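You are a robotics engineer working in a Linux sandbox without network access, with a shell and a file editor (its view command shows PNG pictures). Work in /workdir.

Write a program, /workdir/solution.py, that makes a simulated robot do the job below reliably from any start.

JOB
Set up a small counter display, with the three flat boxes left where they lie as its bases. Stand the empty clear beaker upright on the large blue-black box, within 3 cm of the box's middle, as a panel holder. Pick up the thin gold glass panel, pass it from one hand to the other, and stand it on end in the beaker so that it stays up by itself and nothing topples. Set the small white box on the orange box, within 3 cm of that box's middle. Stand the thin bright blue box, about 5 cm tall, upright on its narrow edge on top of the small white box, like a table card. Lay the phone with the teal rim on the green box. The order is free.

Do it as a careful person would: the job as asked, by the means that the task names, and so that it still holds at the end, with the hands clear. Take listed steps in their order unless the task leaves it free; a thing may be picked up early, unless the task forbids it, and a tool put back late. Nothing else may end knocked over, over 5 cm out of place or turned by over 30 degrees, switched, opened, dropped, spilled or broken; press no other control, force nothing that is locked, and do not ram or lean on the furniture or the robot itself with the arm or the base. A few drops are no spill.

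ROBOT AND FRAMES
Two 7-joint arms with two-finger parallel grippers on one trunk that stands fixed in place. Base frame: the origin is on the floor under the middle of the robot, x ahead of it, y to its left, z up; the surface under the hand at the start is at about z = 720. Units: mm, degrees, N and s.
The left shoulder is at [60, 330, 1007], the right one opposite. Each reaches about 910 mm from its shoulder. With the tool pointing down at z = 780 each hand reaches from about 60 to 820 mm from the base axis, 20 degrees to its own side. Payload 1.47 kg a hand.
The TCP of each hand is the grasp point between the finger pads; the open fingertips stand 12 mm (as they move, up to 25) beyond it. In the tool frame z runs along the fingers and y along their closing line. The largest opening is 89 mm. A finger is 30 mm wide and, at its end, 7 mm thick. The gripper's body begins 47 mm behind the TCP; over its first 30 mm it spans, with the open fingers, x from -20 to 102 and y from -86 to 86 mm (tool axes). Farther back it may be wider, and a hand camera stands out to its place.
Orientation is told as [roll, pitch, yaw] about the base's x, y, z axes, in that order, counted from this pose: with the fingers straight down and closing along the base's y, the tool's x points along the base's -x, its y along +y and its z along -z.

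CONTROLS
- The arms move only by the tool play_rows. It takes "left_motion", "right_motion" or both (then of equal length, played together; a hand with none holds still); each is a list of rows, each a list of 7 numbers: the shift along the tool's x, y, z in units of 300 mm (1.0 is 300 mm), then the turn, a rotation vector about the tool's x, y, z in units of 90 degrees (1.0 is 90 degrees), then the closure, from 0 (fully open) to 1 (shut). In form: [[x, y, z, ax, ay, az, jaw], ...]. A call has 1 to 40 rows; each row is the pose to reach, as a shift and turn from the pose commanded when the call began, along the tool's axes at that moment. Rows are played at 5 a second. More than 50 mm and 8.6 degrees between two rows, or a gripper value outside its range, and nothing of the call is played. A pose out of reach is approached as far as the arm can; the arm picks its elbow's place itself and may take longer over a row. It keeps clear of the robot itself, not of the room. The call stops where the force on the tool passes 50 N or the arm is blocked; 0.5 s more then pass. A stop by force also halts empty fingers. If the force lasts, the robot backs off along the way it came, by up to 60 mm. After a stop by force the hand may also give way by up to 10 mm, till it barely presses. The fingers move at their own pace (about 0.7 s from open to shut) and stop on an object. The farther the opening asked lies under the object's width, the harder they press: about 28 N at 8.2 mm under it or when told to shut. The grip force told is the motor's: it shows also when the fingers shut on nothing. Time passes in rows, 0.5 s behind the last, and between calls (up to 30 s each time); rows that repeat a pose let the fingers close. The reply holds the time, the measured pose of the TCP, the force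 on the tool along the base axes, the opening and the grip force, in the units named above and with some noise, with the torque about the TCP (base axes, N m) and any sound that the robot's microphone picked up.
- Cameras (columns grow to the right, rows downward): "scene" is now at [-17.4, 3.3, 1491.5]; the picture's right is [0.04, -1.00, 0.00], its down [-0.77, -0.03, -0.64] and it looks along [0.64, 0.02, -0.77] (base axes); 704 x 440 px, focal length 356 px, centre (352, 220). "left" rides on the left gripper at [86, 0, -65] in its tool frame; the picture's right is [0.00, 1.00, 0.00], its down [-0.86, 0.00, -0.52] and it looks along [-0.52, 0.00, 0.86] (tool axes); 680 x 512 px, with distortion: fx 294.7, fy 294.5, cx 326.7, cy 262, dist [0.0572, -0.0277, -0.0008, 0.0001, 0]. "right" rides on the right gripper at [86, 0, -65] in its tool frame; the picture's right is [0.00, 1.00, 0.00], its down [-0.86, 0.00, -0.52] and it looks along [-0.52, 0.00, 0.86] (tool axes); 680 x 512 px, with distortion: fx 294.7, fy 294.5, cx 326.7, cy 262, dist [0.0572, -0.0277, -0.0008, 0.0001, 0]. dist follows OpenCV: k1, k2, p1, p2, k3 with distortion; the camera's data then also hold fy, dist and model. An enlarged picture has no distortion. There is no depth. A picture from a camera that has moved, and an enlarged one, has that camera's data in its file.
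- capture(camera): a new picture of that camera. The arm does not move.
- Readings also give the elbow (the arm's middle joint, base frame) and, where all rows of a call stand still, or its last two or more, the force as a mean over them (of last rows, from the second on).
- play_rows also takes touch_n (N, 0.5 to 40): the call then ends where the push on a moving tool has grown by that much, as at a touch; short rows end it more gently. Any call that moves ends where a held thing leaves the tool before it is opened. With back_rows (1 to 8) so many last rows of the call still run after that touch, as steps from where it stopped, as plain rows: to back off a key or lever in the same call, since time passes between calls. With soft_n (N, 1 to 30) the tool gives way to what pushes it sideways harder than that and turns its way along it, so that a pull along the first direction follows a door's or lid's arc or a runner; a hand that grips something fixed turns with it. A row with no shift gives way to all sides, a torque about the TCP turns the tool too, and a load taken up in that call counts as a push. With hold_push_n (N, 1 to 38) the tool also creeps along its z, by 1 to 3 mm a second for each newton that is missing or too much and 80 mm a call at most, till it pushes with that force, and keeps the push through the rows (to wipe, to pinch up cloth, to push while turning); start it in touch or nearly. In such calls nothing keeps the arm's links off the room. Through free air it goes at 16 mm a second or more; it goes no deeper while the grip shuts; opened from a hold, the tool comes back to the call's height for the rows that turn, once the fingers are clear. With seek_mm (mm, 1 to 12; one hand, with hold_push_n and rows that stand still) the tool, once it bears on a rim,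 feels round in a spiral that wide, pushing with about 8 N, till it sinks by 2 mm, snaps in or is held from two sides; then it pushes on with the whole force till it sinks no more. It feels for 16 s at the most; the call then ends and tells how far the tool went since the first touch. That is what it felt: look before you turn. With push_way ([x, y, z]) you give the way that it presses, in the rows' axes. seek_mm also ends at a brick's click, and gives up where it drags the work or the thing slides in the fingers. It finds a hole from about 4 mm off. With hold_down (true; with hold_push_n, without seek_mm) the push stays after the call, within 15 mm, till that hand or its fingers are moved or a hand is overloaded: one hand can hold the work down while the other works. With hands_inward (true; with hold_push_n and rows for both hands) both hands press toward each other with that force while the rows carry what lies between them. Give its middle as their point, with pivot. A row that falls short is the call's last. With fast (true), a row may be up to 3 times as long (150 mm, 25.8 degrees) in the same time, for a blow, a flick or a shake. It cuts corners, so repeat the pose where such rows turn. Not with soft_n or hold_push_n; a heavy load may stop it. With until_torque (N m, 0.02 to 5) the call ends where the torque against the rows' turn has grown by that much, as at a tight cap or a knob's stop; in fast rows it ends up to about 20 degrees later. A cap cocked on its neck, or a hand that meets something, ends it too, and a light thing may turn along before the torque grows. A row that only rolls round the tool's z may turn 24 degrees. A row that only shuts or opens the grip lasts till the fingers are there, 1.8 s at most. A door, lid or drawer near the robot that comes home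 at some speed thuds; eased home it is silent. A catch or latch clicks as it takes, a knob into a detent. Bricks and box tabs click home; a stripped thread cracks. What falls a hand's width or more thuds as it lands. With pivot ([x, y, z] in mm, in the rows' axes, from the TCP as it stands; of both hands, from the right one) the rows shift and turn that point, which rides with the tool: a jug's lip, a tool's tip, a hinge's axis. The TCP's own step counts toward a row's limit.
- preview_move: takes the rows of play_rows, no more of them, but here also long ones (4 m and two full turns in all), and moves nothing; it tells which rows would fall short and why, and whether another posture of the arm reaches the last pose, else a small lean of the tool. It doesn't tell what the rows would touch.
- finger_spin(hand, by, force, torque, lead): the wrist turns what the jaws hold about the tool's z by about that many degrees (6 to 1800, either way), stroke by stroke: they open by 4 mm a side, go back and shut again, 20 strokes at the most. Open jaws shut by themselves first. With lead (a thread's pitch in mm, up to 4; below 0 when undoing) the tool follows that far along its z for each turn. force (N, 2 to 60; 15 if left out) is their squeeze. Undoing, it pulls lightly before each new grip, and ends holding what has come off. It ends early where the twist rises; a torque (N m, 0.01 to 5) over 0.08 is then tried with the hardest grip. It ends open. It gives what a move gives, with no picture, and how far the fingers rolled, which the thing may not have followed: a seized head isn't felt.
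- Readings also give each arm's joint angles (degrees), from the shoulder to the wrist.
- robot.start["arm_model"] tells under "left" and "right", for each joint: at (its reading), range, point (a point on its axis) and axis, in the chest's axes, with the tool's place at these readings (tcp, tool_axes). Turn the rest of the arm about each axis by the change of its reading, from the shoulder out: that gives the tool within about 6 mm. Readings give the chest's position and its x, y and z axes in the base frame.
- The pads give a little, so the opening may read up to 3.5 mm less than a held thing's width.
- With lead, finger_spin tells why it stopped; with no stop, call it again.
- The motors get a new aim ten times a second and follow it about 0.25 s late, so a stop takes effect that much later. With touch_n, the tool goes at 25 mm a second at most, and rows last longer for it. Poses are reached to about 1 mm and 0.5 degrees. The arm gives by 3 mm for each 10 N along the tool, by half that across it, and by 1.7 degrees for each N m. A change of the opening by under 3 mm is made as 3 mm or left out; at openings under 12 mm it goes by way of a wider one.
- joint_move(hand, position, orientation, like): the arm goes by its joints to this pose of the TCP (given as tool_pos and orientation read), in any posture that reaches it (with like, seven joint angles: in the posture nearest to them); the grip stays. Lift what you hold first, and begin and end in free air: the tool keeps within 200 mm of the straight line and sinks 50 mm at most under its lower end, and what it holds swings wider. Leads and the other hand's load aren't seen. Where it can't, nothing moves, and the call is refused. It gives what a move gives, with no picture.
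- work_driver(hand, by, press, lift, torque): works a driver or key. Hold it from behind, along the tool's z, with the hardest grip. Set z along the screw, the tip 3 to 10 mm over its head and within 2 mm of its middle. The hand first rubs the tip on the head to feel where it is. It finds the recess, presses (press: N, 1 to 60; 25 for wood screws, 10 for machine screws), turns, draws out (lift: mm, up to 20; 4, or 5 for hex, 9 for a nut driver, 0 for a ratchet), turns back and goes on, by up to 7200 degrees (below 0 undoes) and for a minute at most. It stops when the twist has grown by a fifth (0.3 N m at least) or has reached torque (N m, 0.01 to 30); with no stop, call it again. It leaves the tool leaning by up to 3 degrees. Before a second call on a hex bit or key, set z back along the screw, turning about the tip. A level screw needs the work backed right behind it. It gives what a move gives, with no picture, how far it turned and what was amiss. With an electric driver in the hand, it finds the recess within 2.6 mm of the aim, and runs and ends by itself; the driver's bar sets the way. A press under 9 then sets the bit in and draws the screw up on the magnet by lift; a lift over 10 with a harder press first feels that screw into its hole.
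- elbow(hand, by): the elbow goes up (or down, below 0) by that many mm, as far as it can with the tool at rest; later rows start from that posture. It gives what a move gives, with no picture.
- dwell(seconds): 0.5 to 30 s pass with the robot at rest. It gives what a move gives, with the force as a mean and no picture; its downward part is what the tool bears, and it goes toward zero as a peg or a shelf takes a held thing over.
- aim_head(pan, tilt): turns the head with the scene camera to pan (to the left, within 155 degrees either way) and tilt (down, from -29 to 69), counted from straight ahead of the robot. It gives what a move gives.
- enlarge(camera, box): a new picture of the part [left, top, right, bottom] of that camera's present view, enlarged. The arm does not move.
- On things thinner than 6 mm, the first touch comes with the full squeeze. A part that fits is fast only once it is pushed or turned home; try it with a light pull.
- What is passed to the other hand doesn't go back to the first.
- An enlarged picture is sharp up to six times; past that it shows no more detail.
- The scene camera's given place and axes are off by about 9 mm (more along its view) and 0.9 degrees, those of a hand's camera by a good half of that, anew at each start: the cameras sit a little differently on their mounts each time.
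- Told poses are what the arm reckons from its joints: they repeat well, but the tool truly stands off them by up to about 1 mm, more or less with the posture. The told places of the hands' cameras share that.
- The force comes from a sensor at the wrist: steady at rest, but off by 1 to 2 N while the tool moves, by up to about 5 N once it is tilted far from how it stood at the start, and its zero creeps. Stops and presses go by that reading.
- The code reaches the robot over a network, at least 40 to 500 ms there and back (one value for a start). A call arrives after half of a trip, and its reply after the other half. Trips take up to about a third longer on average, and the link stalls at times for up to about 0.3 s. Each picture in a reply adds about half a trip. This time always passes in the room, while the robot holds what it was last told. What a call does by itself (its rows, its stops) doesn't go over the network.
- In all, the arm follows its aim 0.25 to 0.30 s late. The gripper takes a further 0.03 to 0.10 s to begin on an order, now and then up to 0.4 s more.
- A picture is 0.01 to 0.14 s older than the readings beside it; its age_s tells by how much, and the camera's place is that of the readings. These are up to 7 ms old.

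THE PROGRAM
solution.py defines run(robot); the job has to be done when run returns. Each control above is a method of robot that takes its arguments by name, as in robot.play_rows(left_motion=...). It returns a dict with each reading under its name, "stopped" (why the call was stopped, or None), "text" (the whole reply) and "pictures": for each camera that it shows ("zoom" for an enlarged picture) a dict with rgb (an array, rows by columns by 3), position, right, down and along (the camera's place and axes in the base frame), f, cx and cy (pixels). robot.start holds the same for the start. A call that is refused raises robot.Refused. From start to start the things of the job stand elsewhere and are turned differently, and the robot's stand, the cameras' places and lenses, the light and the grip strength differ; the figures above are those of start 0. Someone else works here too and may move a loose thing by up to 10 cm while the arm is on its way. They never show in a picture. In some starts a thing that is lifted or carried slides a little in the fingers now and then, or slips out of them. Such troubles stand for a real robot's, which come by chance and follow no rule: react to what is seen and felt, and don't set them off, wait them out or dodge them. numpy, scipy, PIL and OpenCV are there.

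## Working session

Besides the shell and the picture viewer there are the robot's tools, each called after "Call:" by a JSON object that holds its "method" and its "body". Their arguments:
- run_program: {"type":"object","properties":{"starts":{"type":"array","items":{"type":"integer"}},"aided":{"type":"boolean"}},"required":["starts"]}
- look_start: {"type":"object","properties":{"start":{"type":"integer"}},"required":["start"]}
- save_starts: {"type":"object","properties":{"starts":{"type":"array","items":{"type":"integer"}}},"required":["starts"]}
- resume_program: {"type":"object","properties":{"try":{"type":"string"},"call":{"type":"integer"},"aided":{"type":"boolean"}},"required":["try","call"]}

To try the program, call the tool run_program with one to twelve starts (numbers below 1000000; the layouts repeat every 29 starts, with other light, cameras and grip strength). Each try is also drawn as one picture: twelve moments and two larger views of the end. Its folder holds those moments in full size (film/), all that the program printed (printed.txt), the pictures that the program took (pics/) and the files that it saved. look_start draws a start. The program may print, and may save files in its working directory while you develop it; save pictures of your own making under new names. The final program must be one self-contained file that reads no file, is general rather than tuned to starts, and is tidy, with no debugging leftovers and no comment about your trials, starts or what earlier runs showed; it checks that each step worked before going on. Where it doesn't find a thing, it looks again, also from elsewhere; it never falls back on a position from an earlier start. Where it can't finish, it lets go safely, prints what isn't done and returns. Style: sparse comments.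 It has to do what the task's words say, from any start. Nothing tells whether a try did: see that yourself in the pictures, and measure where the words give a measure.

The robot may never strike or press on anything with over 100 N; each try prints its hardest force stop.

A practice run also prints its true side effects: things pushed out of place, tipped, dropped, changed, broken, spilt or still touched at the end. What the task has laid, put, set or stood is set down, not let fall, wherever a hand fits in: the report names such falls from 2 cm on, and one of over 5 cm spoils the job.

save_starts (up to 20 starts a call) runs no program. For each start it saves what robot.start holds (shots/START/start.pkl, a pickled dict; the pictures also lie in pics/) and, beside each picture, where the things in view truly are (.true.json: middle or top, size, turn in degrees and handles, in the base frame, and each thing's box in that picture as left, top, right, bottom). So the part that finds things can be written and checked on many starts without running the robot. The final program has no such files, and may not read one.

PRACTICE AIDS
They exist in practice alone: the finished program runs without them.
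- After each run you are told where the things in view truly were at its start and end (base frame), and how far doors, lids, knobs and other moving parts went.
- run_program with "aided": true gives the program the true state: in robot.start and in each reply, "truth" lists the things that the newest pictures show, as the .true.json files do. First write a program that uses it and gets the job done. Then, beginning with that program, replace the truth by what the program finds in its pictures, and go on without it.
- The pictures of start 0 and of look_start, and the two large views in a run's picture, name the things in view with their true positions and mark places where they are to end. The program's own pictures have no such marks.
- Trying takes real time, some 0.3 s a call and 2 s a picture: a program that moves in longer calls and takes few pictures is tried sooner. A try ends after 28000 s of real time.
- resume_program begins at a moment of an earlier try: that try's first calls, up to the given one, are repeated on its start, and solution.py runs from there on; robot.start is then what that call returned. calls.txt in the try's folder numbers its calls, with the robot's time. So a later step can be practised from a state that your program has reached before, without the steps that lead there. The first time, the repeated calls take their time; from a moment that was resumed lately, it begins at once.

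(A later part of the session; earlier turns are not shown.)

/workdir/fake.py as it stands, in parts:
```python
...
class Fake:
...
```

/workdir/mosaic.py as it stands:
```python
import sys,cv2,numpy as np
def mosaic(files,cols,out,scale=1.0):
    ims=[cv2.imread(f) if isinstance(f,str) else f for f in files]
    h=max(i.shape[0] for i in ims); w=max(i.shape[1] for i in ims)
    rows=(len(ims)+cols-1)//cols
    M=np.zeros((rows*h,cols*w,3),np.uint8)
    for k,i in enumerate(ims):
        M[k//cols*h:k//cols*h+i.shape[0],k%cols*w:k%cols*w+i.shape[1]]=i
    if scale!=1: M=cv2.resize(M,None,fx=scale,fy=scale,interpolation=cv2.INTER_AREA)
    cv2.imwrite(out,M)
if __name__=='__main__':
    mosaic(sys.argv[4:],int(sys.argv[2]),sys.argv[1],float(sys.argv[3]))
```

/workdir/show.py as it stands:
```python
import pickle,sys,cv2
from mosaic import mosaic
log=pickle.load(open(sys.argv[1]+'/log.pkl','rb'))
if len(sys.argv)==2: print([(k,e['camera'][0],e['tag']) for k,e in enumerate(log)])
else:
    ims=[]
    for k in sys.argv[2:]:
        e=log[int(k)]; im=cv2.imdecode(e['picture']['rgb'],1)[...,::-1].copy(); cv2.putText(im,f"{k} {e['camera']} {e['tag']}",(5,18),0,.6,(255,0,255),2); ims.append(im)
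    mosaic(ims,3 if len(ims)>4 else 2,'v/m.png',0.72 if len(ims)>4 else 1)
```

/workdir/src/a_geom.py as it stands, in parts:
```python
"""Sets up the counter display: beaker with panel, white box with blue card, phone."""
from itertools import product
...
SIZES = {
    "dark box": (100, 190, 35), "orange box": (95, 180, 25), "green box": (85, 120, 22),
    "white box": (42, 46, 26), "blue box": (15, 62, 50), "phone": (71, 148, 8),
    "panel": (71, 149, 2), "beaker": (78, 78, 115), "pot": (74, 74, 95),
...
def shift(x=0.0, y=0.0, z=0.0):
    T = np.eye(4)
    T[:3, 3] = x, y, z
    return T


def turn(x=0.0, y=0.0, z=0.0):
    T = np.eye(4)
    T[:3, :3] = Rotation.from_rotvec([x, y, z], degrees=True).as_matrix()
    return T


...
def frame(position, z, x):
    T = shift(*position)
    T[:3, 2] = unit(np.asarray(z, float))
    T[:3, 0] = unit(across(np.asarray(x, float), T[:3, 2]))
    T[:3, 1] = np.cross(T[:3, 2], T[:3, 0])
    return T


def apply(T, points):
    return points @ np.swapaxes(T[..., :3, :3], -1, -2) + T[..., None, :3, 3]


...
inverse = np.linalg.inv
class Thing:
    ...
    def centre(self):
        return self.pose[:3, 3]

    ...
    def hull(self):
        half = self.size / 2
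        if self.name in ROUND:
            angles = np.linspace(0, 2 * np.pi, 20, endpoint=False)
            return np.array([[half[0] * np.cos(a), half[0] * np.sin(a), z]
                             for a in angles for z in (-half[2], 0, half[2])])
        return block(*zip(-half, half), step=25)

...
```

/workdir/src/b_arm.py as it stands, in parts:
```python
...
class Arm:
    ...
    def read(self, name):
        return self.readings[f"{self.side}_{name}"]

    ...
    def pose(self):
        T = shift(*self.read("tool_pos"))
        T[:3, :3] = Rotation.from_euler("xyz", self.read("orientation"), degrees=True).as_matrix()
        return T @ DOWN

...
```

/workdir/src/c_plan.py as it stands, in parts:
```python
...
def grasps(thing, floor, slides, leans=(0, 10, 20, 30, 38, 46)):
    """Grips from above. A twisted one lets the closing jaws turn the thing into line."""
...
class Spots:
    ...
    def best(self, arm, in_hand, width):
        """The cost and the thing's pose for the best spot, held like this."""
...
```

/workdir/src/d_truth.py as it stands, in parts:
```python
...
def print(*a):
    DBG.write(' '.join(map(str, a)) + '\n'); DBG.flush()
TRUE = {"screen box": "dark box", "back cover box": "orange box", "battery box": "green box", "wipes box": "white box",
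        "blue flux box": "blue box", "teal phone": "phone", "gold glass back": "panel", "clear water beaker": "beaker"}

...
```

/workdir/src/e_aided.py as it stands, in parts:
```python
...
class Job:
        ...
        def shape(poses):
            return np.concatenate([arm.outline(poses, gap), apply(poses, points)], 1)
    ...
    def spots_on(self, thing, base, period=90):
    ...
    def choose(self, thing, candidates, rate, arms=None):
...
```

View /workdir/v/m.png

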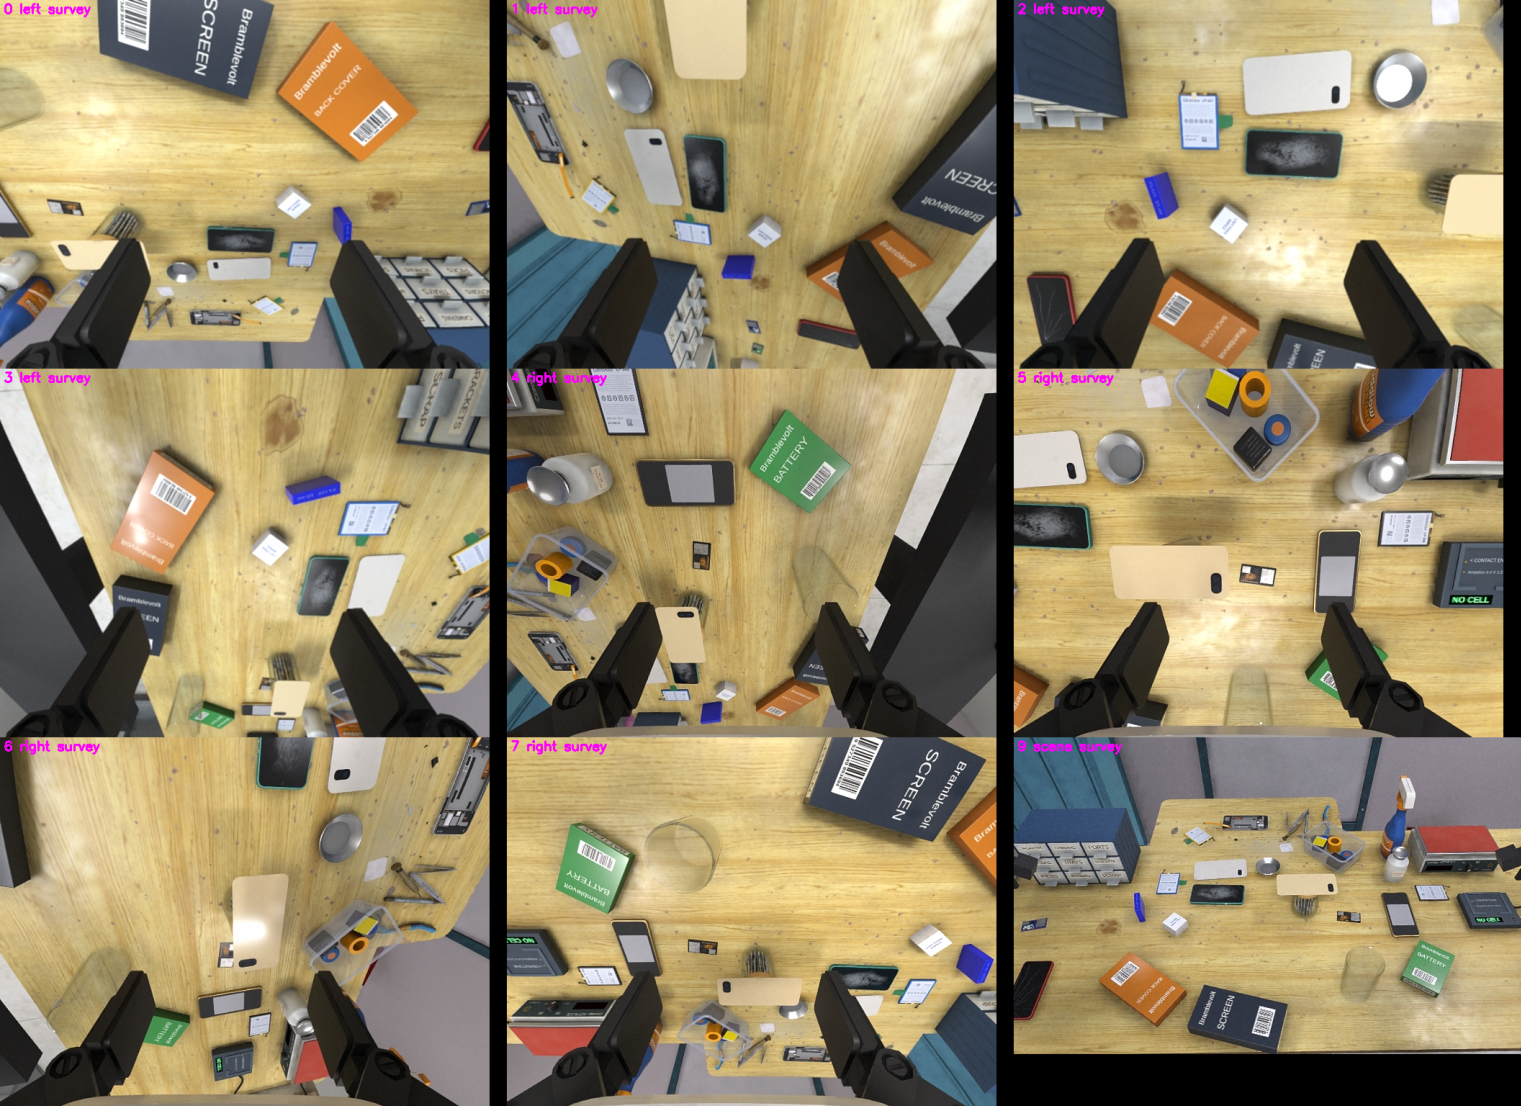

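```bash
cd /workdir; cut -c1-260 runs/012_start17/dbg.txt | tail -42; head -c 1500 runs/012_start17/calls.txt
```

```text
[7] survey left [420.2, 129.7, 1009.2] [0.0, 0.0, -0.1] gap 88.8 grip 0.1 F [-0.3, 0.2, -0.2] M [-0.03, -0.04, -0.01] span 418 roll -151/-140.5 sw 15  
[12] survey left [559.8, 40.1, 980.7] [-11.9, -0.2, 90.0] gap 88.8 grip 0.1 F [-0.3, 0.5, 0.3] M [-0.07, -0.02, -0.03] span 502 roll -54/-64.5 sw -15  
[16] survey left [640.0, 200.0, 979.7] [0.1, 20.1, -180.0] gap 88.8 grip 0.1 F [0.0, -0.2, 0.1] M [0.02, 0.01, 0.0] span 475 roll 18/-1.2 sw -22  
[22] survey left [519.8, 330.2, 999.9] [0.0, -0.1, -90.0] gap 88.8 grip 0.0 F [0.1, -0.1, -0.1] M [0.02, 0.0, -0.01] span 453 roll 90/82.4 sw -10  
[36] survey right [519.9, -329.5, 1000.4] [0.1, -0.1, 90.3] gap 88.8 grip 0.0 F [-0.1, 0.2, -0.1] M [-0.04, -0.02, 0.0] span 453 roll 90/88.9 sw -1  
[41] survey right [640.6, -200.1, 980.0] [-0.1, 19.8, 179.9] gap 88.8 grip 0.0 F [-0.1, -0.2, -0.4] M [0.01, -0.02, -0.01] span 477 roll 18/22.5 sw 5  
[45] survey right [559.4, -40.4, 978.9] [12.1, -0.3, -89.9] gap 88.8 grip 0.1 F [0.1, -0.3, 0.2] M [0.02, 0.03, 0.0] span 501 roll -54/-45.2 sw 12  
[49] survey right [419.8, -129.7, 1008.7] [0.3, -0.3, -0.4] gap 88.8 grip 0.1 F [-0.2, 0.1, 0.2] M [0.0, -0.02, 0.0] span 416 roll -151/-158.8 sw -11  
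[53] pick beaker right cost 0.0 own 0.0
[65] gripped right [540.2, -149.6, 811.2] [0.0, 0.3, -105.1] gap 78.8 grip 26.8 F [-0.1, 0.0, 0.0] M [0.0, -0.02, 0.0] span 439 roll -55/-37.1 sw 19  
[66] lifted right [540.4, -149.4, 860.7] [0.1, 0.3, -105.1] gap 78.8 grip 27.2 F [-0.1, 0.2, -0.8] M [-0.02, -0.01, -0.01] span 447 roll -55/-40.2 sw 17  
   truth lifted beaker clear water beaker ([540.0, -150.0, 827.0], 90.0, 0) [769.0, 885.0]
   truth over beaker clear water beaker ([508.0, 7.0, 852.0], 62.0, 0) [795.0, 910.0]
[69] over right [508.6, 7.0, 886.1] [-0.1, 0.0, -132.8] gap 78.8 grip 27.1 F [0.1, 0.4, -0.8] M [-0.06, 0.04, 0.0] span 501 roll -10/3.7 sw 20  
   truth over beaker clear water beaker ([508.0, 7.0, 853.0], 62.0, 0) [795.0, 910.0]
[75] down True expected 846.1 right [509.2, 7.2, 845.7] [-0.1, 0.0, -133.2] gap 78.8 grip 27.1 F [-0.4, 0.2, 0.3] M [-0.03, -0.02, 0.01] span 493 roll -10/6.4 sw 22 stopped in row 8 (right hand): the force on the tool changed 
[88] gauge [78.8, 78.0, 77.6, 78.8] widest 10.635004823284277
   truth left beaker clear water beaker ([509.0, 7.0, 813.0], 62.0, 0) [755.0, 870.0]
[92] pick phone left cost 1.8 own 0.8
[109] floor True expected 736.5 left [734.3, 253.2, 736.8] [0.2, 20.1, -106.9] gap 88.8 grip 0.1 F [0.0, 0.7, 0.8] M [-0.08, 0.03, -0.02] span 593 roll 101/114.7 sw 42 stopped in row 6 (left hand): the force on the tool changed  
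[113] gripped left [735.0, 254.0, 743.3] [-0.3, 19.9, -107.2] gap 70.8 grip 24.4 F [-0.5, 0.3, 0.3] M [-0.02, 0.02, -0.02] span 595 roll 99/113.7 sw 42  
[115] lifted left [734.2, 253.7, 793.1] [-0.4, 19.9, -107.1] gap 70.8 grip 24.8 F [0.1, 0.2, -1.8] M [-0.01, 0.0, -0.01] span 594 roll 98/112.1 sw 42  
   truth lifted phone teal phone ([734.0, 252.0, 774.0], -17.0, 0) [770.0, 778.0]
[119] TROUBLE the left arm stopped: fell short
, tilt: [0.0, 50.0]
   truth trouble teal phone ([611.0, -42.0, 924.0], -67.0, 6) [911.0, 937.0]
[119] trouble left [614.1, -40.6, 942.9] [1.5, 14.1, -156.6] gap 70.8 grip 24.9 F [-0.2, 0.3, -2.0] M [-0.04, -0.05, -0.01] span 579 roll 66/90.3 sw 76  
1 1.4 s aim_head
2 5.2 s play_rows
3 7.4 s play_rows
4 7.6 s capture
5 11.6 s play_rows
6 11.8 s capture
7 15.9 s play_rows
8 16.3 s capture
9 20.4 s play_rows
10 21.8 s elbow
11 22.1 s capture
12 28.0 s play_rows
13 29.4 s play_rows
14 35.1 s play_rows
15 36.5 s play_rows
16 36.8 s capture
17 40.8 s play_rows
18 41.1 s capture
19 45.1 s play_rows
20 45.4 s capture
21 49.4 s play_rows
22 49.6 s capture
23 53.4 s play_rows
24 53.7 s capture
25 54.1 s enlarge
26 57.4 s play_rows
27 57.7 s capture
28 59.3 s play_rows
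29 62.1 s play_rows
30 62.4 s capture
31 64.7 s play_rows
32 66.5 s play_rows
33 66.7 s capture
34 69.4 s play_rows
35 69.6 s capture
36 70.0 s capture
37 72.9 s play_rows
38 75.3 s play_rows
39 76.7 s play_rows
40 77.7 s play_rows
41 79.5 s play_rows
42 81.0 s play_rows
43 82.0 s play_rows
44 83.8 s play_rows
45 85.2 s play_rows
46 86.2 s play_rows
47 88.1 s play_rows
48 89.9 s play_rows
49 91.7 s play_rows
50 92.0 s capture
51 96.2 s play_rows
52 101.9 s play_rows
53 103.3 s elbow
54 103.6 s capture
55 105.3 s play_rows
56 106.9 s play_rows
57 109.0 s play_rows
58 110.4 s play_rows
59 110.7 s capture
60 112.8 s play_rows
61 114.6 s play_rows
62 114.9 s capture
63 119.2 s play_rows
64 119.5 s capture
```

```bash
cd /workdir; cat kin0.py | head -60; python - <<'E'
import pickle
s=pickle.load(open('shots/0/start.pkl','rb'))
print(s['arm_model'])
print(s['text'][:3000])
E
```

```text
import pickle,numpy as np
d=pickle.load(open('shots/0/start.pkl','rb'))
for s in (0,5,17):
  d=pickle.load(open(f'shots/{s}/start.pkl','rb'))
  for h in ('left','right'):
    m=d['arm_model'][h]; P=np.array(m['point']); A=np.array(m['axis']); t=np.array(m['tcp']); T=np.array(m['tool_axes'])
    z=T[2]; v=t-P[5]
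    u=-(v-z*(v@z)); u/=np.linalg.norm(u)
    print(h,np.linalg.norm(P[3]-P[1]),np.linalg.norm(P[5]-P[3]),v@z,np.linalg.norm(v-z*(v@z)),'j7',m['at'][6],'ang of u in tool',np.degrees(np.arctan2(u@T[1],u@T[0])),A[6]@z)
{'left': {'at': [67.46, -38.28, -26.47, 117.66, -16.17, 97.23, -135.94], 'range': [[-175.0, 175.0], [-116.0, 118.0], [-175.0, 175.0], [-3.0, 181.0], [-175.0, 175.0], [-95.0, 178.0], [-175.0, 175.0]], 'point': [[60.0, 330.0, 0.0], [60.0, 330.0, 0.0], [-9.6, 497.7, 230.0], [26.2, 472.6, 259.1], [278.7, 258.6, 376.4], [278.7, 258.6, 376.4], [333.5, 205.7, 279.5]], 'axis': [[0.0, 0.0, -1.0], [0.9236, 0.3833, 0.0], [0.2374, -0.5722, -0.785], [0.6927, 0.6662, -0.2761], [-0.7134, 0.6892, -0.1268], [0.6948, 0.7192, 0.0001], [-0.0007, 0.0005, 1.0]], 'slides': [False, False, False, False, False, False, False], 'tcp': [333.6, 205.6, 129.7], 'tool_axes': [[-1.0, -0.0008, -0.0007], [-0.0008, 1.0, -0.0005], [0.0007, -0.0005, -1.0]]}, 'right': {'at': [55.92, -17.5, -17.01, 103.68, -5.01, 92.99, -140.55], 'range': [[-175.0, 175.0], [-116.0, 118.0], [-175.0, 175.0], [-3.0, 181.0], [-175.0, 175.0], [-95.0, 178.0], [-175.0, 175.0]], 'point': [[60.0, -330.0, 0.0], [60.0, -330.0, 0.0], [10.6, -403.0, 279.4], [50.2, -371.9, 294.5], [315.6, -162.8, 390.1], [315.6, -162.8, 390.1], [374.5, -114.4, 293.2]], 'axis': [[0.0, 0.0, 1.0], [-0.8283, 0.5603, 0.0], [-0.1685, -0.2491, 0.9537], [-0.6357, 0.7669, 0.088], [0.7718, 0.6336, 0.0538], [-0.6345, 0.7729, 0.0008], [0.0008, 0.0017, -1.0]], 'slides': [False, False, False, False, False, False, False], 'tcp': [374.6, -114.2, 143.4], 'tool_axes': [[-1.0, 0.0011, -0.0008], [0.0011, 1.0, 0.0017], [0.0008, 0.0017, -1.0]]}}
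t: 0.0
left_tool_pos: [333.6, 205.5, 1136.6]
left_orientation: [0.0, 0.0, 0.0]
left_contact_force: [0.0, 0.0, 0.0]
left_moment: [0.0, 0.0, 0.0]
left_finger_gap: 88.7
left_gripper_force: 0.1
left_joint angles: [67.5, -38.3, -26.5, 117.7, -16.2, 97.2, -135.9]
left_elbow: [26.1, 473.0, 1265.8]
right_tool_pos: [374.6, -114.1, 1150.3]
right_orientation: [0.1, 0.0, -0.1]
right_contact_force: [0.0, 0.0, 0.0]
right_moment: [0.0, 0.0, 0.0]
right_finger_gap: 88.7
right_gripper_force: 0.1
right_joint angles: [55.9, -17.5, -17.0, 103.7, -5.0, 93.0, -140.6]
right_elbow: [50.0, -371.9, 1302.1]
chest position: [0.1, 0.0, 1006.9]
chest axes: [[1.0, 0.0, 0.0], [0.0, 1.0, 0.0], [0.0, 0.0, 1.0]]
head pan, tilt: [2.2, 50.5]
```

```bash
cd /workdir; python - <<'E'
import pickle,numpy as np
for r in ('012_start17','012_start7'):
    log=pickle.load(open(f'runs/{r}/log.pkl','rb'))
    print(r)
    for e in log:
        if e['camera']=='scene': continue
        s=e['camera']; R=e['readings']
        print(f"{e['tag']:16s}{s:6s}",R[s+'_tool_pos'],R[s+'_orientation'],R[s+'_joint angles'],R[s+'_elbow'])
E
sed -n '/pick phone/,$p' runs/012_start7/dbg.txt | cut -c1-230
```

```text
012_start17
survey          left   [420.2, 129.7, 1009.2] [0.0, 0.0, -0.1] [76.9, -17.4, -42.7, 122.7, -12.4, 70.7, -140.5] [83.0, 387.9, 1298.0]
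survey          left   [559.8, 40.1, 980.7] [-11.9, -0.2, 90.0] [73.6, 17.7, -46.6, 101.6, 8.3, 55.8, -64.5] [131.1, 222.1, 1275.2]
survey          left   [640.0, 200.0, 979.7] [0.1, 20.1, -180.0] [72.4, 21.5, -64.9, 108.4, 22.2, 43.7, -1.2] [143.8, 222.0, 1272.1]
survey          left   [519.8, 330.2, 999.9] [0.0, -0.1, -90.0] [106.7, 9.4, -110.6, 114.8, 9.5, 68.8, 82.4] [99.1, 288.1, 1299.1]
survey          right  [519.9, -329.5, 1000.4] [0.1, -0.1, 90.3] [-15.0, -3.0, 14.6, 114.7, 1.0, 68.4, 88.9] [96.9, -325.9, 1302.0]
survey          right  [640.6, -200.1, 980.0] [-0.1, 19.8, 179.9] [-6.7, 11.2, 22.0, 108.3, -13.2, 42.6, 22.5] [166.1, -322.9, 1284.9]
survey          right  [559.4, -40.4, 978.9] [12.1, -0.3, -89.9] [-4.0, 16.4, 40.9, 101.5, -21.2, 57.7, -45.2] [182.9, -304.0, 1277.1]
survey          right  [419.8, -129.7, 1008.7] [0.3, -0.3, -0.4] [-9.6, -15.8, 34.8, 123.4, 9.8, 69.6, -158.8] [27.0, -294.0, 1300.9]
hover beaker    right  [540.1, -150.1, 879.3] [0.2, -0.2, -104.7] [-22.6, 19.5, 46.7, 114.3, -18.0, 53.4, -41.9] [196.0, -344.9, 1271.0]
around beaker   right  [540.2, -149.5, 810.7] [0.0, 0.3, -105.1] [-18.5, 26.9, 41.3, 117.2, -24.9, 44.6, -37.1] [229.8, -349.9, 1250.9]
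lifted beaker   right  [540.4, -149.4, 860.7] [0.1, 0.3, -105.1] [-22.8, 21.7, 46.7, 115.4, -20.1, 50.9, -40.2] [205.8, -349.9, 1265.9]
over beaker     right  [508.6, 7.0, 886.1] [-0.1, 0.0, -132.8] [1.2, 27.9, 41.8, 101.4, -21.3, 59.0, 3.7] [231.0, -291.0, 1248.0]
left beaker     right  [508.8, 7.5, 916.3] [-0.1, 0.0, -152.4] [3.6, 24.7, 39.2, 99.2, -17.2, 62.3, 20.7] [217.0, -287.1, 1256.0]
hover phone     left   [734.4, 252.4, 813.5] [-0.1, 19.9, -107.0] [175.5, -54.2, -151.5, 67.9, -46.8, 68.3, 106.8] [326.1, 326.0, 1141.1]
around phone    left   [735.2, 253.7, 743.6] [-0.3, 19.9, -107.2] [167.6, -66.7, -135.5, 66.1, -65.9, 71.1, 113.7] [345.0, 354.9, 1087.9]
lifted phone    left   [734.2, 253.7, 793.1] [-0.4, 19.9, -107.1] [166.5, -62.4, -132.9, 66.7, -64.1, 75.0, 112.1] [338.2, 357.1, 1111.1]
trouble         left   [614.1, -40.6, 942.9] [1.5, 14.1, -156.6] [175.6, -68.3, -90.3, 71.8, -83.4, 95.1, 90.3] [335.9, 299.0, 1114.9]
012_start7
survey          left   [420.1, 130.2, 1010.3] [0.1, 0.1, 0.1] [74.7, -16.9, -40.9, 122.6, -11.6, 70.9, -140.9] [80.9, 385.1, 1298.9]
survey          left   [560.0, 40.0, 979.7] [-12.2, 0.1, 90.2] [71.0, 16.7, -43.4, 102.2, 6.7, 55.0, -63.3] [132.9, 226.9, 1276.9]
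survey          left   [640.6, 199.8, 980.2] [0.1, 20.0, 179.8] [69.8, 20.0, -61.8, 108.2, 19.7, 43.5, 0.2] [146.0, 230.0, 1274.1]
survey          left   [520.2, 329.6, 1000.6] [0.0, 0.1, -90.1] [92.2, 22.4, -102.0, 113.8, 23.0, 72.5, 71.8] [106.9, 226.0, 1282.1]
survey          right  [519.7, -329.6, 1000.4] [0.1, 0.0, 89.9] [4.4, -3.0, -4.2, 114.7, -0.3, 68.3, 90.4] [97.0, -331.1, 1301.9]
survey          right  [640.2, -200.1, 980.5] [0.1, 20.2, 179.9] [10.3, 10.2, 3.9, 108.9, -8.4, 41.6, 19.4] [161.0, -307.9, 1286.0]
survey          right  [559.5, -40.9, 980.6] [11.8, 0.1, -89.9] [15.2, 13.3, 18.7, 101.8, -12.8, 56.2, -50.7] [167.1, -282.9, 1280.8]
survey          right  [419.7, -129.6, 1009.3] [0.2, -0.1, 0.2] [11.8, -13.2, 15.8, 123.3, 3.9, 69.3, -154.4] [39.9, -320.0, 1304.1]
hover beaker    right  [540.6, -149.0, 881.3] [0.1, 0.1, -105.0] [1.7, 14.4, 20.1, 114.6, -6.2, 51.8, -50.0] [179.7, -308.0, 1278.0]
around beaker   right  [539.7, -149.9, 810.3] [0.1, -0.4, -105.0] [3.3, 21.7, 18.2, 117.7, -10.5, 42.2, -47.0] [213.0, -304.9, 1260.9]
lifted beaker   right  [539.6, -150.3, 861.2] [0.1, -0.4, -105.0] [2.3, 16.2, 19.5, 115.8, -7.6, 49.3, -49.0] [188.9, -307.0, 1275.1]
over beaker     right  [574.0, 64.2, 886.8] [0.0, -0.2, 131.1] [34.9, 39.5, 3.7, 74.1, -2.4, 66.5, 87.6] [243.8, -197.0, 1199.8]
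left beaker     right  [572.8, 65.1, 916.1] [-0.2, 0.1, 149.8] [33.1, 38.2, 6.9, 71.7, -4.6, 70.1, 70.3] [243.0, -203.8, 1204.9]
hover phone     left   [804.5, 109.5, 814.1] [0.1, 38.0, 108.1] [173.1, -69.5, -145.4, 51.8, 4.3, 47.8, -72.1] [351.1, 335.0, 1069.2]
around phone    left   [805.7, 110.6, 744.5] [0.0, 38.0, 108.1] [172.2, -79.6, -139.3, 47.3, -4.9, 44.8, -71.9] [357.1, 336.2, 1020.9]
lifted phone    left   [805.4, 110.7, 794.3] [-0.3, 38.0, 107.7] [170.3, -74.0, -137.8, 50.9, -5.9, 46.8, -69.3] [353.8, 345.0, 1050.0]
trouble         left   [599.1, -197.8, 801.8] [8.2, 37.2, 114.8] [175.4, -96.6, -90.6, 74.5, -89.3, 50.2, -0.6] [354.2, 301.1, 973.0]
[92] pick phone left cost 8.7 own 3.7
[108] floor True expected 738.8 left [804.9, 110.0, 738.6] [0.1, 37.9, 108.1] gap 88.8 grip 0.1 F [0.6, 0.4, 1.4] M [0.02, 0.13, -0.05] span 635 roll -89/-72.2 sw 49 stopped in row 7 (left hand): the force on the tool changed  
[113] gripped left [805.6, 110.5, 744.3] [-0.3, 38.0, 107.7] gap 70.8 grip 22.3 F [0.9, 0.6, 1.0] M [-0.01, 0.06, -0.06] span 634 roll -90/-72.3 sw 49  
[114] lifted left [805.4, 110.7, 794.3] [-0.3, 38.0, 107.7] gap 70.8 grip 22.7 F [0.5, 0.6, -0.6] M [0.05, 0.1, -0.07] span 629 roll -87/-69.3 sw 49  
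   truth lifted phone teal phone ([809.0, 98.0, 774.0], 18.0, 0) [770.0, 778.0]
[118] TROUBLE the left arm stopped: fell short
, tilt: [0.0, 50.0]
   truth trouble gold glass back ([776.0, -143.0, 816.0], 156.0, 0) [815.0, 817.0]
   truth trouble teal phone ([602.0, -209.0, 782.0], 20.0, 7) [773.0, 790.0]
   truth trouble black circuit board ([742.0, -200.0, 721.0], 64.0, 0) [720.0, 723.0]
   truth trouble cotton bud pot ([781.0, -147.0, 768.0], 163.0, 0) [720.0, 815.0]
[118] trouble left [599.1, -197.8, 801.8] [8.2, 37.2, 114.8] gap 70.8 grip 21.6 F [0.3, 0.6, -0.8] M [0.03, 0.06, -0.05] span 569 roll -69/-0.6 sw 99  
```

```bash
cd /workdir; python show.py runs/012_start3 10 11 12 13 15 47 50 51 53
```

```text
(no output)
```

View /workdir/v/m.png

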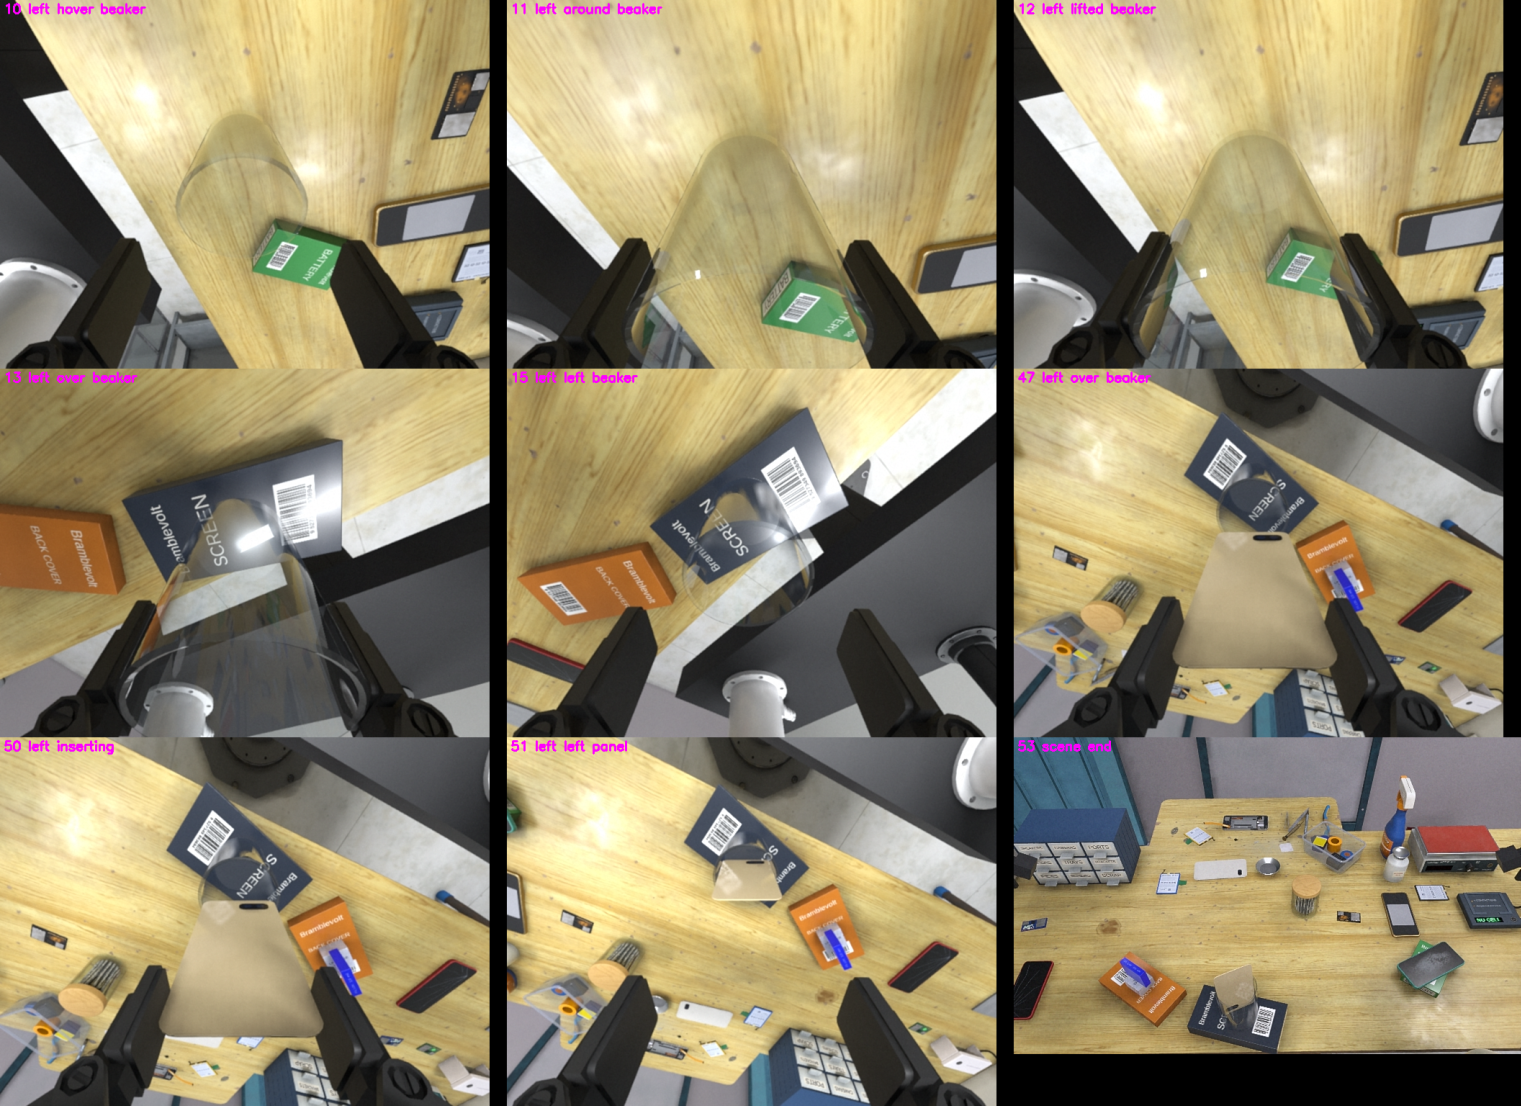

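```bash
cd /workdir; cat > order.py <<'E'
import sys,numpy as np
import importlib.util
src=open('fake.py').read().split('for n in map')[0]
exec(src)
for n in map(int,sys.argv[1:]):
    job=S.Job(Fake(n)); T=job.things
    out=[f"{n:2d} phone {T['phone'].centre[:2].round()} yaw {np.degrees(np.arctan2(T['phone'].pose[1,0],T['phone'].pose[0,0])):4.0f} pot {T['pot'].centre[:2]}"]
    job.beaker_home=T['beaker'].centre[:2].copy()
    T['beaker'].pose=S.shift(*T['dark box'].centre[:2],755+57.5)
    slides=[(s,(s/14)**2) for s in (0,-12,12,-24,24,-36,36,-46,46)]
    for case in (0,1):
        if case: T['panel'].pose=S.shift(*T['dark box'].centre[:2],857)@S.turn(x=90)
        ph=T['phone']; c=S.grasps(ph,720,slides); sp=job.spots_on(ph,T['green box'],180)
        a=job.choose(ph,c,lambda arm,g:0); b=job.choose(ph,c,lambda arm,g:sp.best(arm,g.in_hand,g.width)[0])
        out.append(f"| pick {a[0]:5.1f} {a[1].side[0] if a[1] else '-'} direct {b[0]:5.1f} {b[1].side[0] if b[1] else '-'}")
    print(*out,flush=True)
E
(python order.py $(seq 0 14) > o1.txt &  python order.py $(seq 15 28) > o2.txt; wait); cat o1.txt o2.txt
```

```text
 0 phone [735.  63.] yaw  -99 pot [730. -50.] | pick   inf - direct   inf - | pick   7.7 l direct  10.5 r
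 1 phone [701. 114.] yaw  -76 pot [730.   0.] | pick  15.6 l direct  16.1 l | pick   7.2 l direct   9.5 r
 2 phone [734. 124.] yaw  -70 pot [780. -50.] | pick   1.7 l direct   2.7 l | pick   0.2 l direct   2.7 l
 3 phone [684. 136.] yaw  178 pot [ 630. -100.] | pick   0.0 l direct   6.4 l | pick   0.0 l direct   6.4 l
 4 phone [704.  78.] yaw  112 pot [730. -50.] | pick   inf - direct   inf - | pick   6.8 l direct  15.3 r
 5 phone [619. 168.] yaw   92 pot [780. -50.] | pick   0.0 l direct   1.4 r | pick   0.0 l direct   2.3 r
 6 phone [733. 172.] yaw   36 pot [780.   0.] | pick   0.2 l direct   1.7 l | pick   0.2 l direct   0.2 l
 7 phone [809.  98.] yaw   18 pot [780. -50.] | pick   6.5 l direct   8.7 l | pick   6.5 l direct   8.7 l
 8 phone [742.  93.] yaw  -14 pot [780. -50.] | pick   8.9 l direct  13.4 l | pick   7.5 r direct  10.9 r
 9 phone [753.  97.] yaw  142 pot [ 780. -100.] | pick   3.7 l direct   9.8 r | pick   6.8 l direct  10.7 r
10 phone [721. -19.] yaw  164 pot [ 780. -150.] | pick   6.6 r direct   6.6 r | pick   3.0 r direct   3.0 r
11 phone [706. 189.] yaw  -95 pot [730.   0.] | pick   0.0 l direct   0.8 l | pick   0.0 l direct   0.8 l
12 phone [577. 174.] yaw   88 pot [730. -50.] | pick   1.5 l direct   2.3 r | pick   1.5 l direct   2.3 r
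13 phone [735. 208.] yaw   92 pot [780.   0.] | pick   3.9 l direct   3.9 l | pick   7.6 l direct   7.6 l
14 phone [675.  54.] yaw  -98 pot [730. -50.] | pick   2.6 r direct   2.6 r | pick   0.7 l direct   0.9 r
15 phone [559. 193.] yaw  -88 pot [780. -50.] | pick   1.7 l direct   2.3 l | pick   1.7 l direct   2.3 l
16 phone [659. -69.] yaw -171 pot [780. -50.] | pick  11.2 l direct  15.0 r | pick   4.5 r direct   5.8 r
17 phone [734. 252.] yaw  -17 pot [780. -50.] | pick   0.0 l direct   1.8 l | pick   0.0 l direct   1.8 l
18 phone [723. 288.] yaw -152 pot [ 730. -100.] | pick   0.0 l direct   inf - | pick   0.0 l direct   inf -
19 phone [653. -22.] yaw  -94 pot [780. -50.] | pick   1.4 r direct   1.4 r | pick   1.4 r direct   1.4 r
20 phone [784. 219.] yaw -167 pot [780. -50.] | pick   3.5 l direct   4.5 l | pick   3.5 l direct   4.5 l
21 phone [700. 185.] yaw  -91 pot [680. -50.] | pick   0.0 l direct   3.3 l | pick   0.0 l direct   3.3 l
22 phone [645. 249.] yaw   -1 pot [730. -50.] | pick   5.5 l direct   9.6 l | pick   5.5 l direct   9.6 l
23 phone [680.  59.] yaw -175 pot [ 630. -100.] | pick   0.0 l direct   5.0 r | pick   0.0 l direct   2.8 r
24 phone [782. 185.] yaw  -19 pot [730. -50.] | pick   inf - direct   inf - | pick   inf - direct   inf -
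25 phone [624.  61.] yaw   11 pot [730. -50.] | pick   0.0 l direct   0.9 r | pick   0.0 l direct   0.2 r
26 phone [642.  59.] yaw    1 pot [780. -50.] | pick   2.8 l direct   5.5 r | pick   2.8 l direct   6.2 r
27 phone [639.  73.] yaw  -11 pot [ 780. -100.] | pick   3.0 l direct   4.6 r | pick   3.0 l direct   7.4 r
28 phone [756.  67.] yaw  148 pot [ 730. -100.] | pick  18.0 r direct  21.3 r | pick  10.6 r direct  11.0 r
```

```bash
cd /workdir; python - <<'E'
import pickle,numpy as np
for n in range(0,40,3):
    s=pickle.load(open(f'shots/{n}/start.pkl','rb'))
    print(n,{k:{a:(np.round(b,3).tolist() if a not in('rgb','model') else getattr(b,'shape',b)) for a,b in p.items() if a not in ('position','right','down','along')} for k,p in s['pictures'].items() if k!='right'})
log=pickle.load(open('runs/012_start3/log.pkl','rb'))
import cv2
p=log[9]['picture']; print({k:v for k,v in p.items() if k!='rgb'}, cv2.imdecode(p['rgb'],1).shape, log[9]['box'])
p=log[8]['picture']; print({k:v for k,v in p.items() if k!='rgb'})
print(log[0]['truth'][:3])
E
```

```text
0 {'scene': {'f': 355.7, 'cx': 352.0, 'cy': 220.0, 'age_s': 0.044, 'rgb': (440, 704, 3)}, 'left': {'f': 294.7, 'cx': 326.7, 'cy': 262.0, 'fy': 294.5, 'dist': [0.057, -0.028, -0.001, 0.0, 0.0], 'model': 'radial', 'age_s': 0.03, 'rgb': (512, 680, 3)}}
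3 {'scene': {'f': 299.7, 'cx': 352.0, 'cy': 220.0, 'age_s': 0.031, 'rgb': (440, 704, 3)}, 'left': {'f': 294.7, 'cx': 326.7, 'cy': 262.0, 'fy': 294.5, 'dist': [0.057, -0.028, -0.001, 0.0, 0.0], 'model': 'radial', 'age_s': 0.04, 'rgb': (512, 680, 3)}}
6 {'scene': {'f': 289.9, 'cx': 352.0, 'cy': 220.0, 'age_s': 0.048, 'rgb': (440, 704, 3)}, 'left': {'f': 294.7, 'cx': 326.7, 'cy': 262.0, 'fy': 294.5, 'dist': [0.057, -0.028, -0.001, 0.0, 0.0], 'model': 'radial', 'age_s': 0.031, 'rgb': (512, 680, 3)}}
9 {'scene': {'f': 337.7, 'cx': 352.0, 'cy': 220.0, 'age_s': 0.048, 'rgb': (440, 704, 3)}, 'left': {'f': 294.7, 'cx': 326.7, 'cy': 262.0, 'fy': 294.5, 'dist': [0.057, -0.028, -0.001, 0.0, 0.0], 'model': 'radial', 'age_s': 0.049, 'rgb': (512, 680, 3)}}
12 {'scene': {'f': 353.8, 'cx': 352.0, 'cy': 220.0, 'age_s': 0.049, 'rgb': (440, 704, 3)}, 'left': {'f': 294.7, 'cx': 326.7, 'cy': 262.0, 'fy': 294.5, 'dist': [0.057, -0.028, -0.001, 0.0, 0.0], 'model': 'radial', 'age_s': 0.044, 'rgb': (512, 680, 3)}}
15 {'scene': {'f': 310.0, 'cx': 352.0, 'cy': 220.0, 'age_s': 0.034, 'rgb': (440, 704, 3)}, 'left': {'f': 294.7, 'cx': 326.7, 'cy': 262.0, 'fy': 294.5, 'dist': [0.057, -0.028, -0.001, 0.0, 0.0], 'model': 'radial', 'age_s': 0.045, 'rgb': (512, 680, 3)}}
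18 {'scene': {'f': 332.1, 'cx': 352.0, 'cy': 220.0, 'age_s': 0.036, 'rgb': (440, 704, 3)}, 'left': {'f': 294.7, 'cx': 326.7, 'cy': 262.0, 'fy': 294.5, 'dist': [0.057, -0.028, -0.001, 0.0, 0.0], 'model': 'radial', 'age_s': 0.039, 'rgb': (512, 680, 3)}}
21 {'scene': {'f': 316.8, 'cx': 352.0, 'cy': 220.0, 'age_s': 0.033, 'rgb': (440, 704, 3)}, 'left': {'f': 294.7, 'cx': 326.7, 'cy': 262.0, 'fy': 294.5, 'dist': [0.057, -0.028, -0.001, 0.0, 0.0], 'model': 'radial', 'age_s': 0.034, 'rgb': (512, 680, 3)}}
24 {'scene': {'f': 316.9, 'cx': 352.0, 'cy': 220.0, 'age_s': 0.029, 'rgb': (440, 704, 3)}, 'left': {'f': 294.7, 'cx': 326.7, 'cy': 262.0, 'fy': 294.5, 'dist': [0.057, -0.028, -0.001, 0.0, 0.0], 'model': 'radial', 'age_s': 0.029, 'rgb': (512, 680, 3)}}
27 {'scene': {'f': 363.9, 'cx': 352.0, 'cy': 220.0, 'age_s': 0.038, 'rgb': (440, 704, 3)}, 'left': {'f': 294.7, 'cx': 326.7, 'cy': 262.0, 'fy': 294.5, 'dist': [0.057, -0.028, -0.001, 0.0, 0.0], 'model': 'radial', 'age_s': 0.024, 'rgb': (512, 680, 3)}}
30 {'scene': {'f': 266.8, 'cx': 352.0, 'cy': 220.0, 'age_s': 0.036, 'rgb': (440, 704, 3)}, 'left': {'f': 294.7, 'cx': 326.7, 'cy': 262.0, 'fy': 294.5, 'dist': [0.057, -0.028, -0.001, 0.0, 0.0], 'model': 'radial', 'age_s': 0.023, 'rgb': (512, 680, 3)}}
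33 {'scene': {'f': 336.4, 'cx': 352.0, 'cy': 220.0, 'age_s': 0.124, 'rgb': (440, 704, 3)}, 'left': {'f': 294.7, 'cx': 326.7, 'cy': 262.0, 'fy': 294.5, 'dist': [0.057, -0.028, -0.001, 0.0, 0.0], 'model': 'radial', 'age_s': 0.126, 'rgb': (512, 680, 3)}}
36 {'scene': {'f': 285.6, 'cx': 352.0, 'cy': 220.0, 'age_s': 0.038, 'rgb': (440, 704, 3)}, 'left': {'f': 294.7, 'cx': 326.7, 'cy': 262.0, 'fy': 294.5, 'dist': [0.057, -0.028, -0.001, 0.0, 0.0], 'model': 'radial', 'age_s': 0.049, 'rgb': (512, 680, 3)}}
39 {'scene': {'f': 274.1, 'cx': 352.0, 'cy': 220.0, 'age_s': 0.106, 'rgb': (440, 704, 3)}, 'left': {'f': 294.7, 'cx': 326.7, 'cy': 262.0, 'fy': 294.5, 'dist': [0.057, -0.028, -0.001, 0.0, 0.0], 'model': 'radial', 'age_s': 0.104, 'rgb': (512, 680, 3)}}
{'position': array([-1.6900e+01, -2.0000e-01,  1.4922e+03]), 'right': array([-0.0015, -1.    ,  0.    ]), 'down': array([-0.7673,  0.0012, -0.6412]), 'along': array([ 0.6412, -0.001 , -0.7673]), 'f': 522.2, 'cx': 352.0, 'cy': 244.4, 'age_s': 0.027} (440, 704, 3) [150, 80, 554, 332]
{'position': array([-1.6900e+01, -2.0000e-01,  1.4922e+03]), 'right': array([-0.0015, -1.    ,  0.    ]), 'down': array([-0.7673,  0.0012, -0.6412]), 'along': array([ 0.6412, -0.001 , -0.7673]), 'f': 299.7, 'cx': 352.0, 'cy': 220.0, 'age_s': 0.042}
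[{'name': 'clear water beaker', 'centre': [390.0, -200.0, 778.0], 'size': [80.0, 78.0, 115.0], 'yaw': 90.0, 'tilt': 0, 'foot_top_z': [720.0, 835.0]}, {'name': 'screen box', 'centre': [315.0, 63.0, 737.0], 'size': [100.0, 190.0, 35.0], 'yaw': -15.0, 'tilt': 0, 'foot_top_z': [720.0, 755.0]}, {'name': 'gold glass back', 'centre': [630.0, -100.0, 816.0], 'size': [149.0, 71.0, 2.0], 'yaw': 90.0, 'tilt': 0, 'foot_top_z': [815.0, 817.0]}]
```

```bash
cd /workdir; cat > stats0.py <<'E'
import pickle,numpy as np,cv2,glob
exec(open('src/a_geom.py').read())
TRUE = {"screen box": "dark box", "back cover box": "orange box", "battery box": "green box", "wipes box": "white box",
        "blue flux box": "blue box", "teal phone": "phone", "gold glass back": "panel", "clear water beaker": "beaker"}
import matplotlib
matplotlib.use('Agg')
import matplotlib.pyplot as plt
fig,ax=plt.subplots(2,2,figsize=(16,14))
col={'dark box':'navy','orange box':'orange','green box':'g','white box':'gray','blue box':'b','phone':'c','panel':'m','beaker':'r','wood':'y'}
for r in sorted(glob.glob('runs/012*'))+['runs/008_start0']:
    log=pickle.load(open(r+'/log.pkl','rb'))
    for e in log:
        if not (e['tag']=='survey' or e['tag'].startswith('hover')): continue
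        p=e['picture']; rgb=cv2.imdecode(p['rgb'],1)
        K=np.array([[p['f'],0,p['cx']],[0,p.get('fy',p['f']),p['cy']],[0,0,1]])
        if 'dist' in p: rgb=cv2.undistort(rgb,K,np.array(p['dist']))
        C=inverse(frame(p['position'],p['along'],p['right']))
        L=np.log(cv2.GaussianBlur(rgb.astype(np.float32),(0,0),.7)+4)
        u,v=L[...,0]-L[...,1],L[...,2]-L[...,1]
        w=(u>0)&(u<.35)&(v<-.2)&(v>-.9)&(L[...,1]>4.3)
        ref=np.median(L[w],0)
        if e['tag']=='survey': print(r[-7:],e['camera'],np.exp(ref).round()-4,(ref-ref[1]).round(2),w.mean().round(2))
        N=L-ref
        def plot(px,name):
            px=px[np.random.choice(len(px),min(40,len(px)))]
            k=int(e['camera']=='scene')
            ax[k,0].plot(px[:,0]-px[:,1],px[:,2]-px[:,1],'.',ms=2,color=col[name]); ax[k,1].plot(px[:,1],px[:,2]-px[:,1],'.',ms=2,color=col[name])
        plot(N[w],'wood')
        for t in e['truth']:
            if t['name'] not in TRUE or TRUE[t['name']] in('beaker',): continue
            name=TRUE[t['name']]
            th=Thing(name,shift(*t['centre'])@turn(z=t['yaw']-(90 if name=='panel' else 0)))
            q=apply(C@th.pose,th.hull()); 
            if q[:,2].min()<20: continue
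            q=(q@K.T); q=q[:,:2]/q[:,2:]
            m=np.zeros(rgb.shape[:2],np.uint8); cv2.fillConvexPoly(m,cv2.convexHull(q.astype(np.int32)),1)
            m=cv2.erode(m,np.ones((13,13)))
            if e['camera']!='scene': m[310:]=0
            if m.sum()>30: plot(N[m>0],name)
for a in ax.ravel(): a.grid()
plt.tight_layout(); plt.savefig('v/s.png',dpi=80)
E
python stats0.py | awk 'NR%3==0' | head -30
```

```text
Traceback (most recent call last):
  File "/workdir/stats0.py", line 5, in <module>
    import matplotlib
ModuleNotFoundError: No module named 'matplotlib'
```

```bash
cd /workdir; python - <<'E'
s=open('stats0.py').read()
s=s.replace("""import matplotlib
matplotlib.use('Agg')
import matplotlib.pyplot as plt
fig,ax=plt.subplots(2,2,figsize=(16,14))""","""IM=np.full((1200,1400,3),255,np.uint8)
def dots(k,j,x,y,c):
    for a,b in zip(x,y): cv2.circle(IM,(int(j*700+350+a*150+j*120),int(k*600+380-b*140)),1,c,-1)
for k in (0,1):
  for j in (0,1):
    for g in np.arange(-3,2.6,.5):
        dots(k,j,np.arange(-2,1.5,.03),[g]*200,(200,200,200)) if g>-1.6 else 0; dots(k,j,[g]*200,np.arange(-1.5,2.6,.03),(200,200,200)) if -2.1<g<1.6 else 0""")
s=s.replace("col={'dark box':'navy','orange box':'orange','green box':'g','white box':'gray','blue box':'b','phone':'c','panel':'m','beaker':'r','wood':'y'}",
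"col={'dark box':(60,0,0),'orange box':(0,120,255),'green box':(0,150,0),'white box':(120,120,120),'blue box':(255,0,0),'phone':(200,200,0),'panel':(255,0,255),'wood':(0,200,200)}")
s=s.replace("ax[k,0].plot(px[:,0]-px[:,1],px[:,2]-px[:,1],'.',ms=2,color=col[name]); ax[k,1].plot(px[:,1],px[:,2]-px[:,1],'.',ms=2,color=col[name])","dots(k,0,px[:,0]-px[:,1],px[:,2]-px[:,1],col[name]); dots(k,1,px[:,1],px[:,2]-px[:,1],col[name])")
s=s.split("for a in ax.ravel()")[0]+"cv2.imwrite('v/s.png',IM)\n"
open('stats0.py','w').write(s)
E
python stats0.py | awk 'NR%3==0' | head -30
```

```text
start17 left [201. 179. 118.] [ 0.11  0.   -0.41] 0.6
start17 right [183. 160. 103.] [ 0.13  0.   -0.43] 0.61
start17 scene [206. 182. 118.] [ 0.12  0.   -0.42] 0.25
_start3 left [184. 165. 109.] [ 0.1   0.   -0.41] 0.56
_start3 right [182. 159. 103.] [ 0.13  0.   -0.42] 0.49
_start3 right [209. 184. 120.] [ 0.13  0.   -0.41] 0.57
start38 left [189. 161.  99.] [ 0.16  0.   -0.47] 0.43
start38 left [188. 161. 102.] [ 0.15  0.   -0.44] 0.45
start38 right [197. 176. 117.] [ 0.11  0.   -0.39] 0.45
start38 scene [208. 185. 118.] [ 0.12  0.   -0.44] 0.49
_start6 left [158. 141.  91.] [ 0.11  0.   -0.42] 0.58
_start6 right [169. 148.  96.] [ 0.13  0.   -0.42] 0.6
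_start6 scene [170. 156. 101.] [ 0.09  0.   -0.42] 0.18
_start7 left [199. 170. 109.] [ 0.15  0.   -0.43] 0.47
_start7 right [202. 181. 118.] [ 0.11  0.   -0.41] 0.4
_start7 right [211. 188. 123.] [ 0.11  0.   -0.41] 0.41
_start8 left [205. 184. 121.] [ 0.11  0.   -0.41] 0.39
_start8 left [186. 167. 112.] [ 0.11  0.   -0.39] 0.43
_start8 right [203. 181. 123.] [ 0.11  0.   -0.38] 0.41
_start8 scene [186. 169. 112.] [ 0.09  0.   -0.4 ] 0.48
_start0 left [194. 168. 109.] [ 0.14  0.   -0.42] 0.61
_start0 right [214. 193. 126.] [ 0.1   0.   -0.41] 0.6
_start0 scene [202. 178. 115.] [ 0.13  0.   -0.42] 0.28
```

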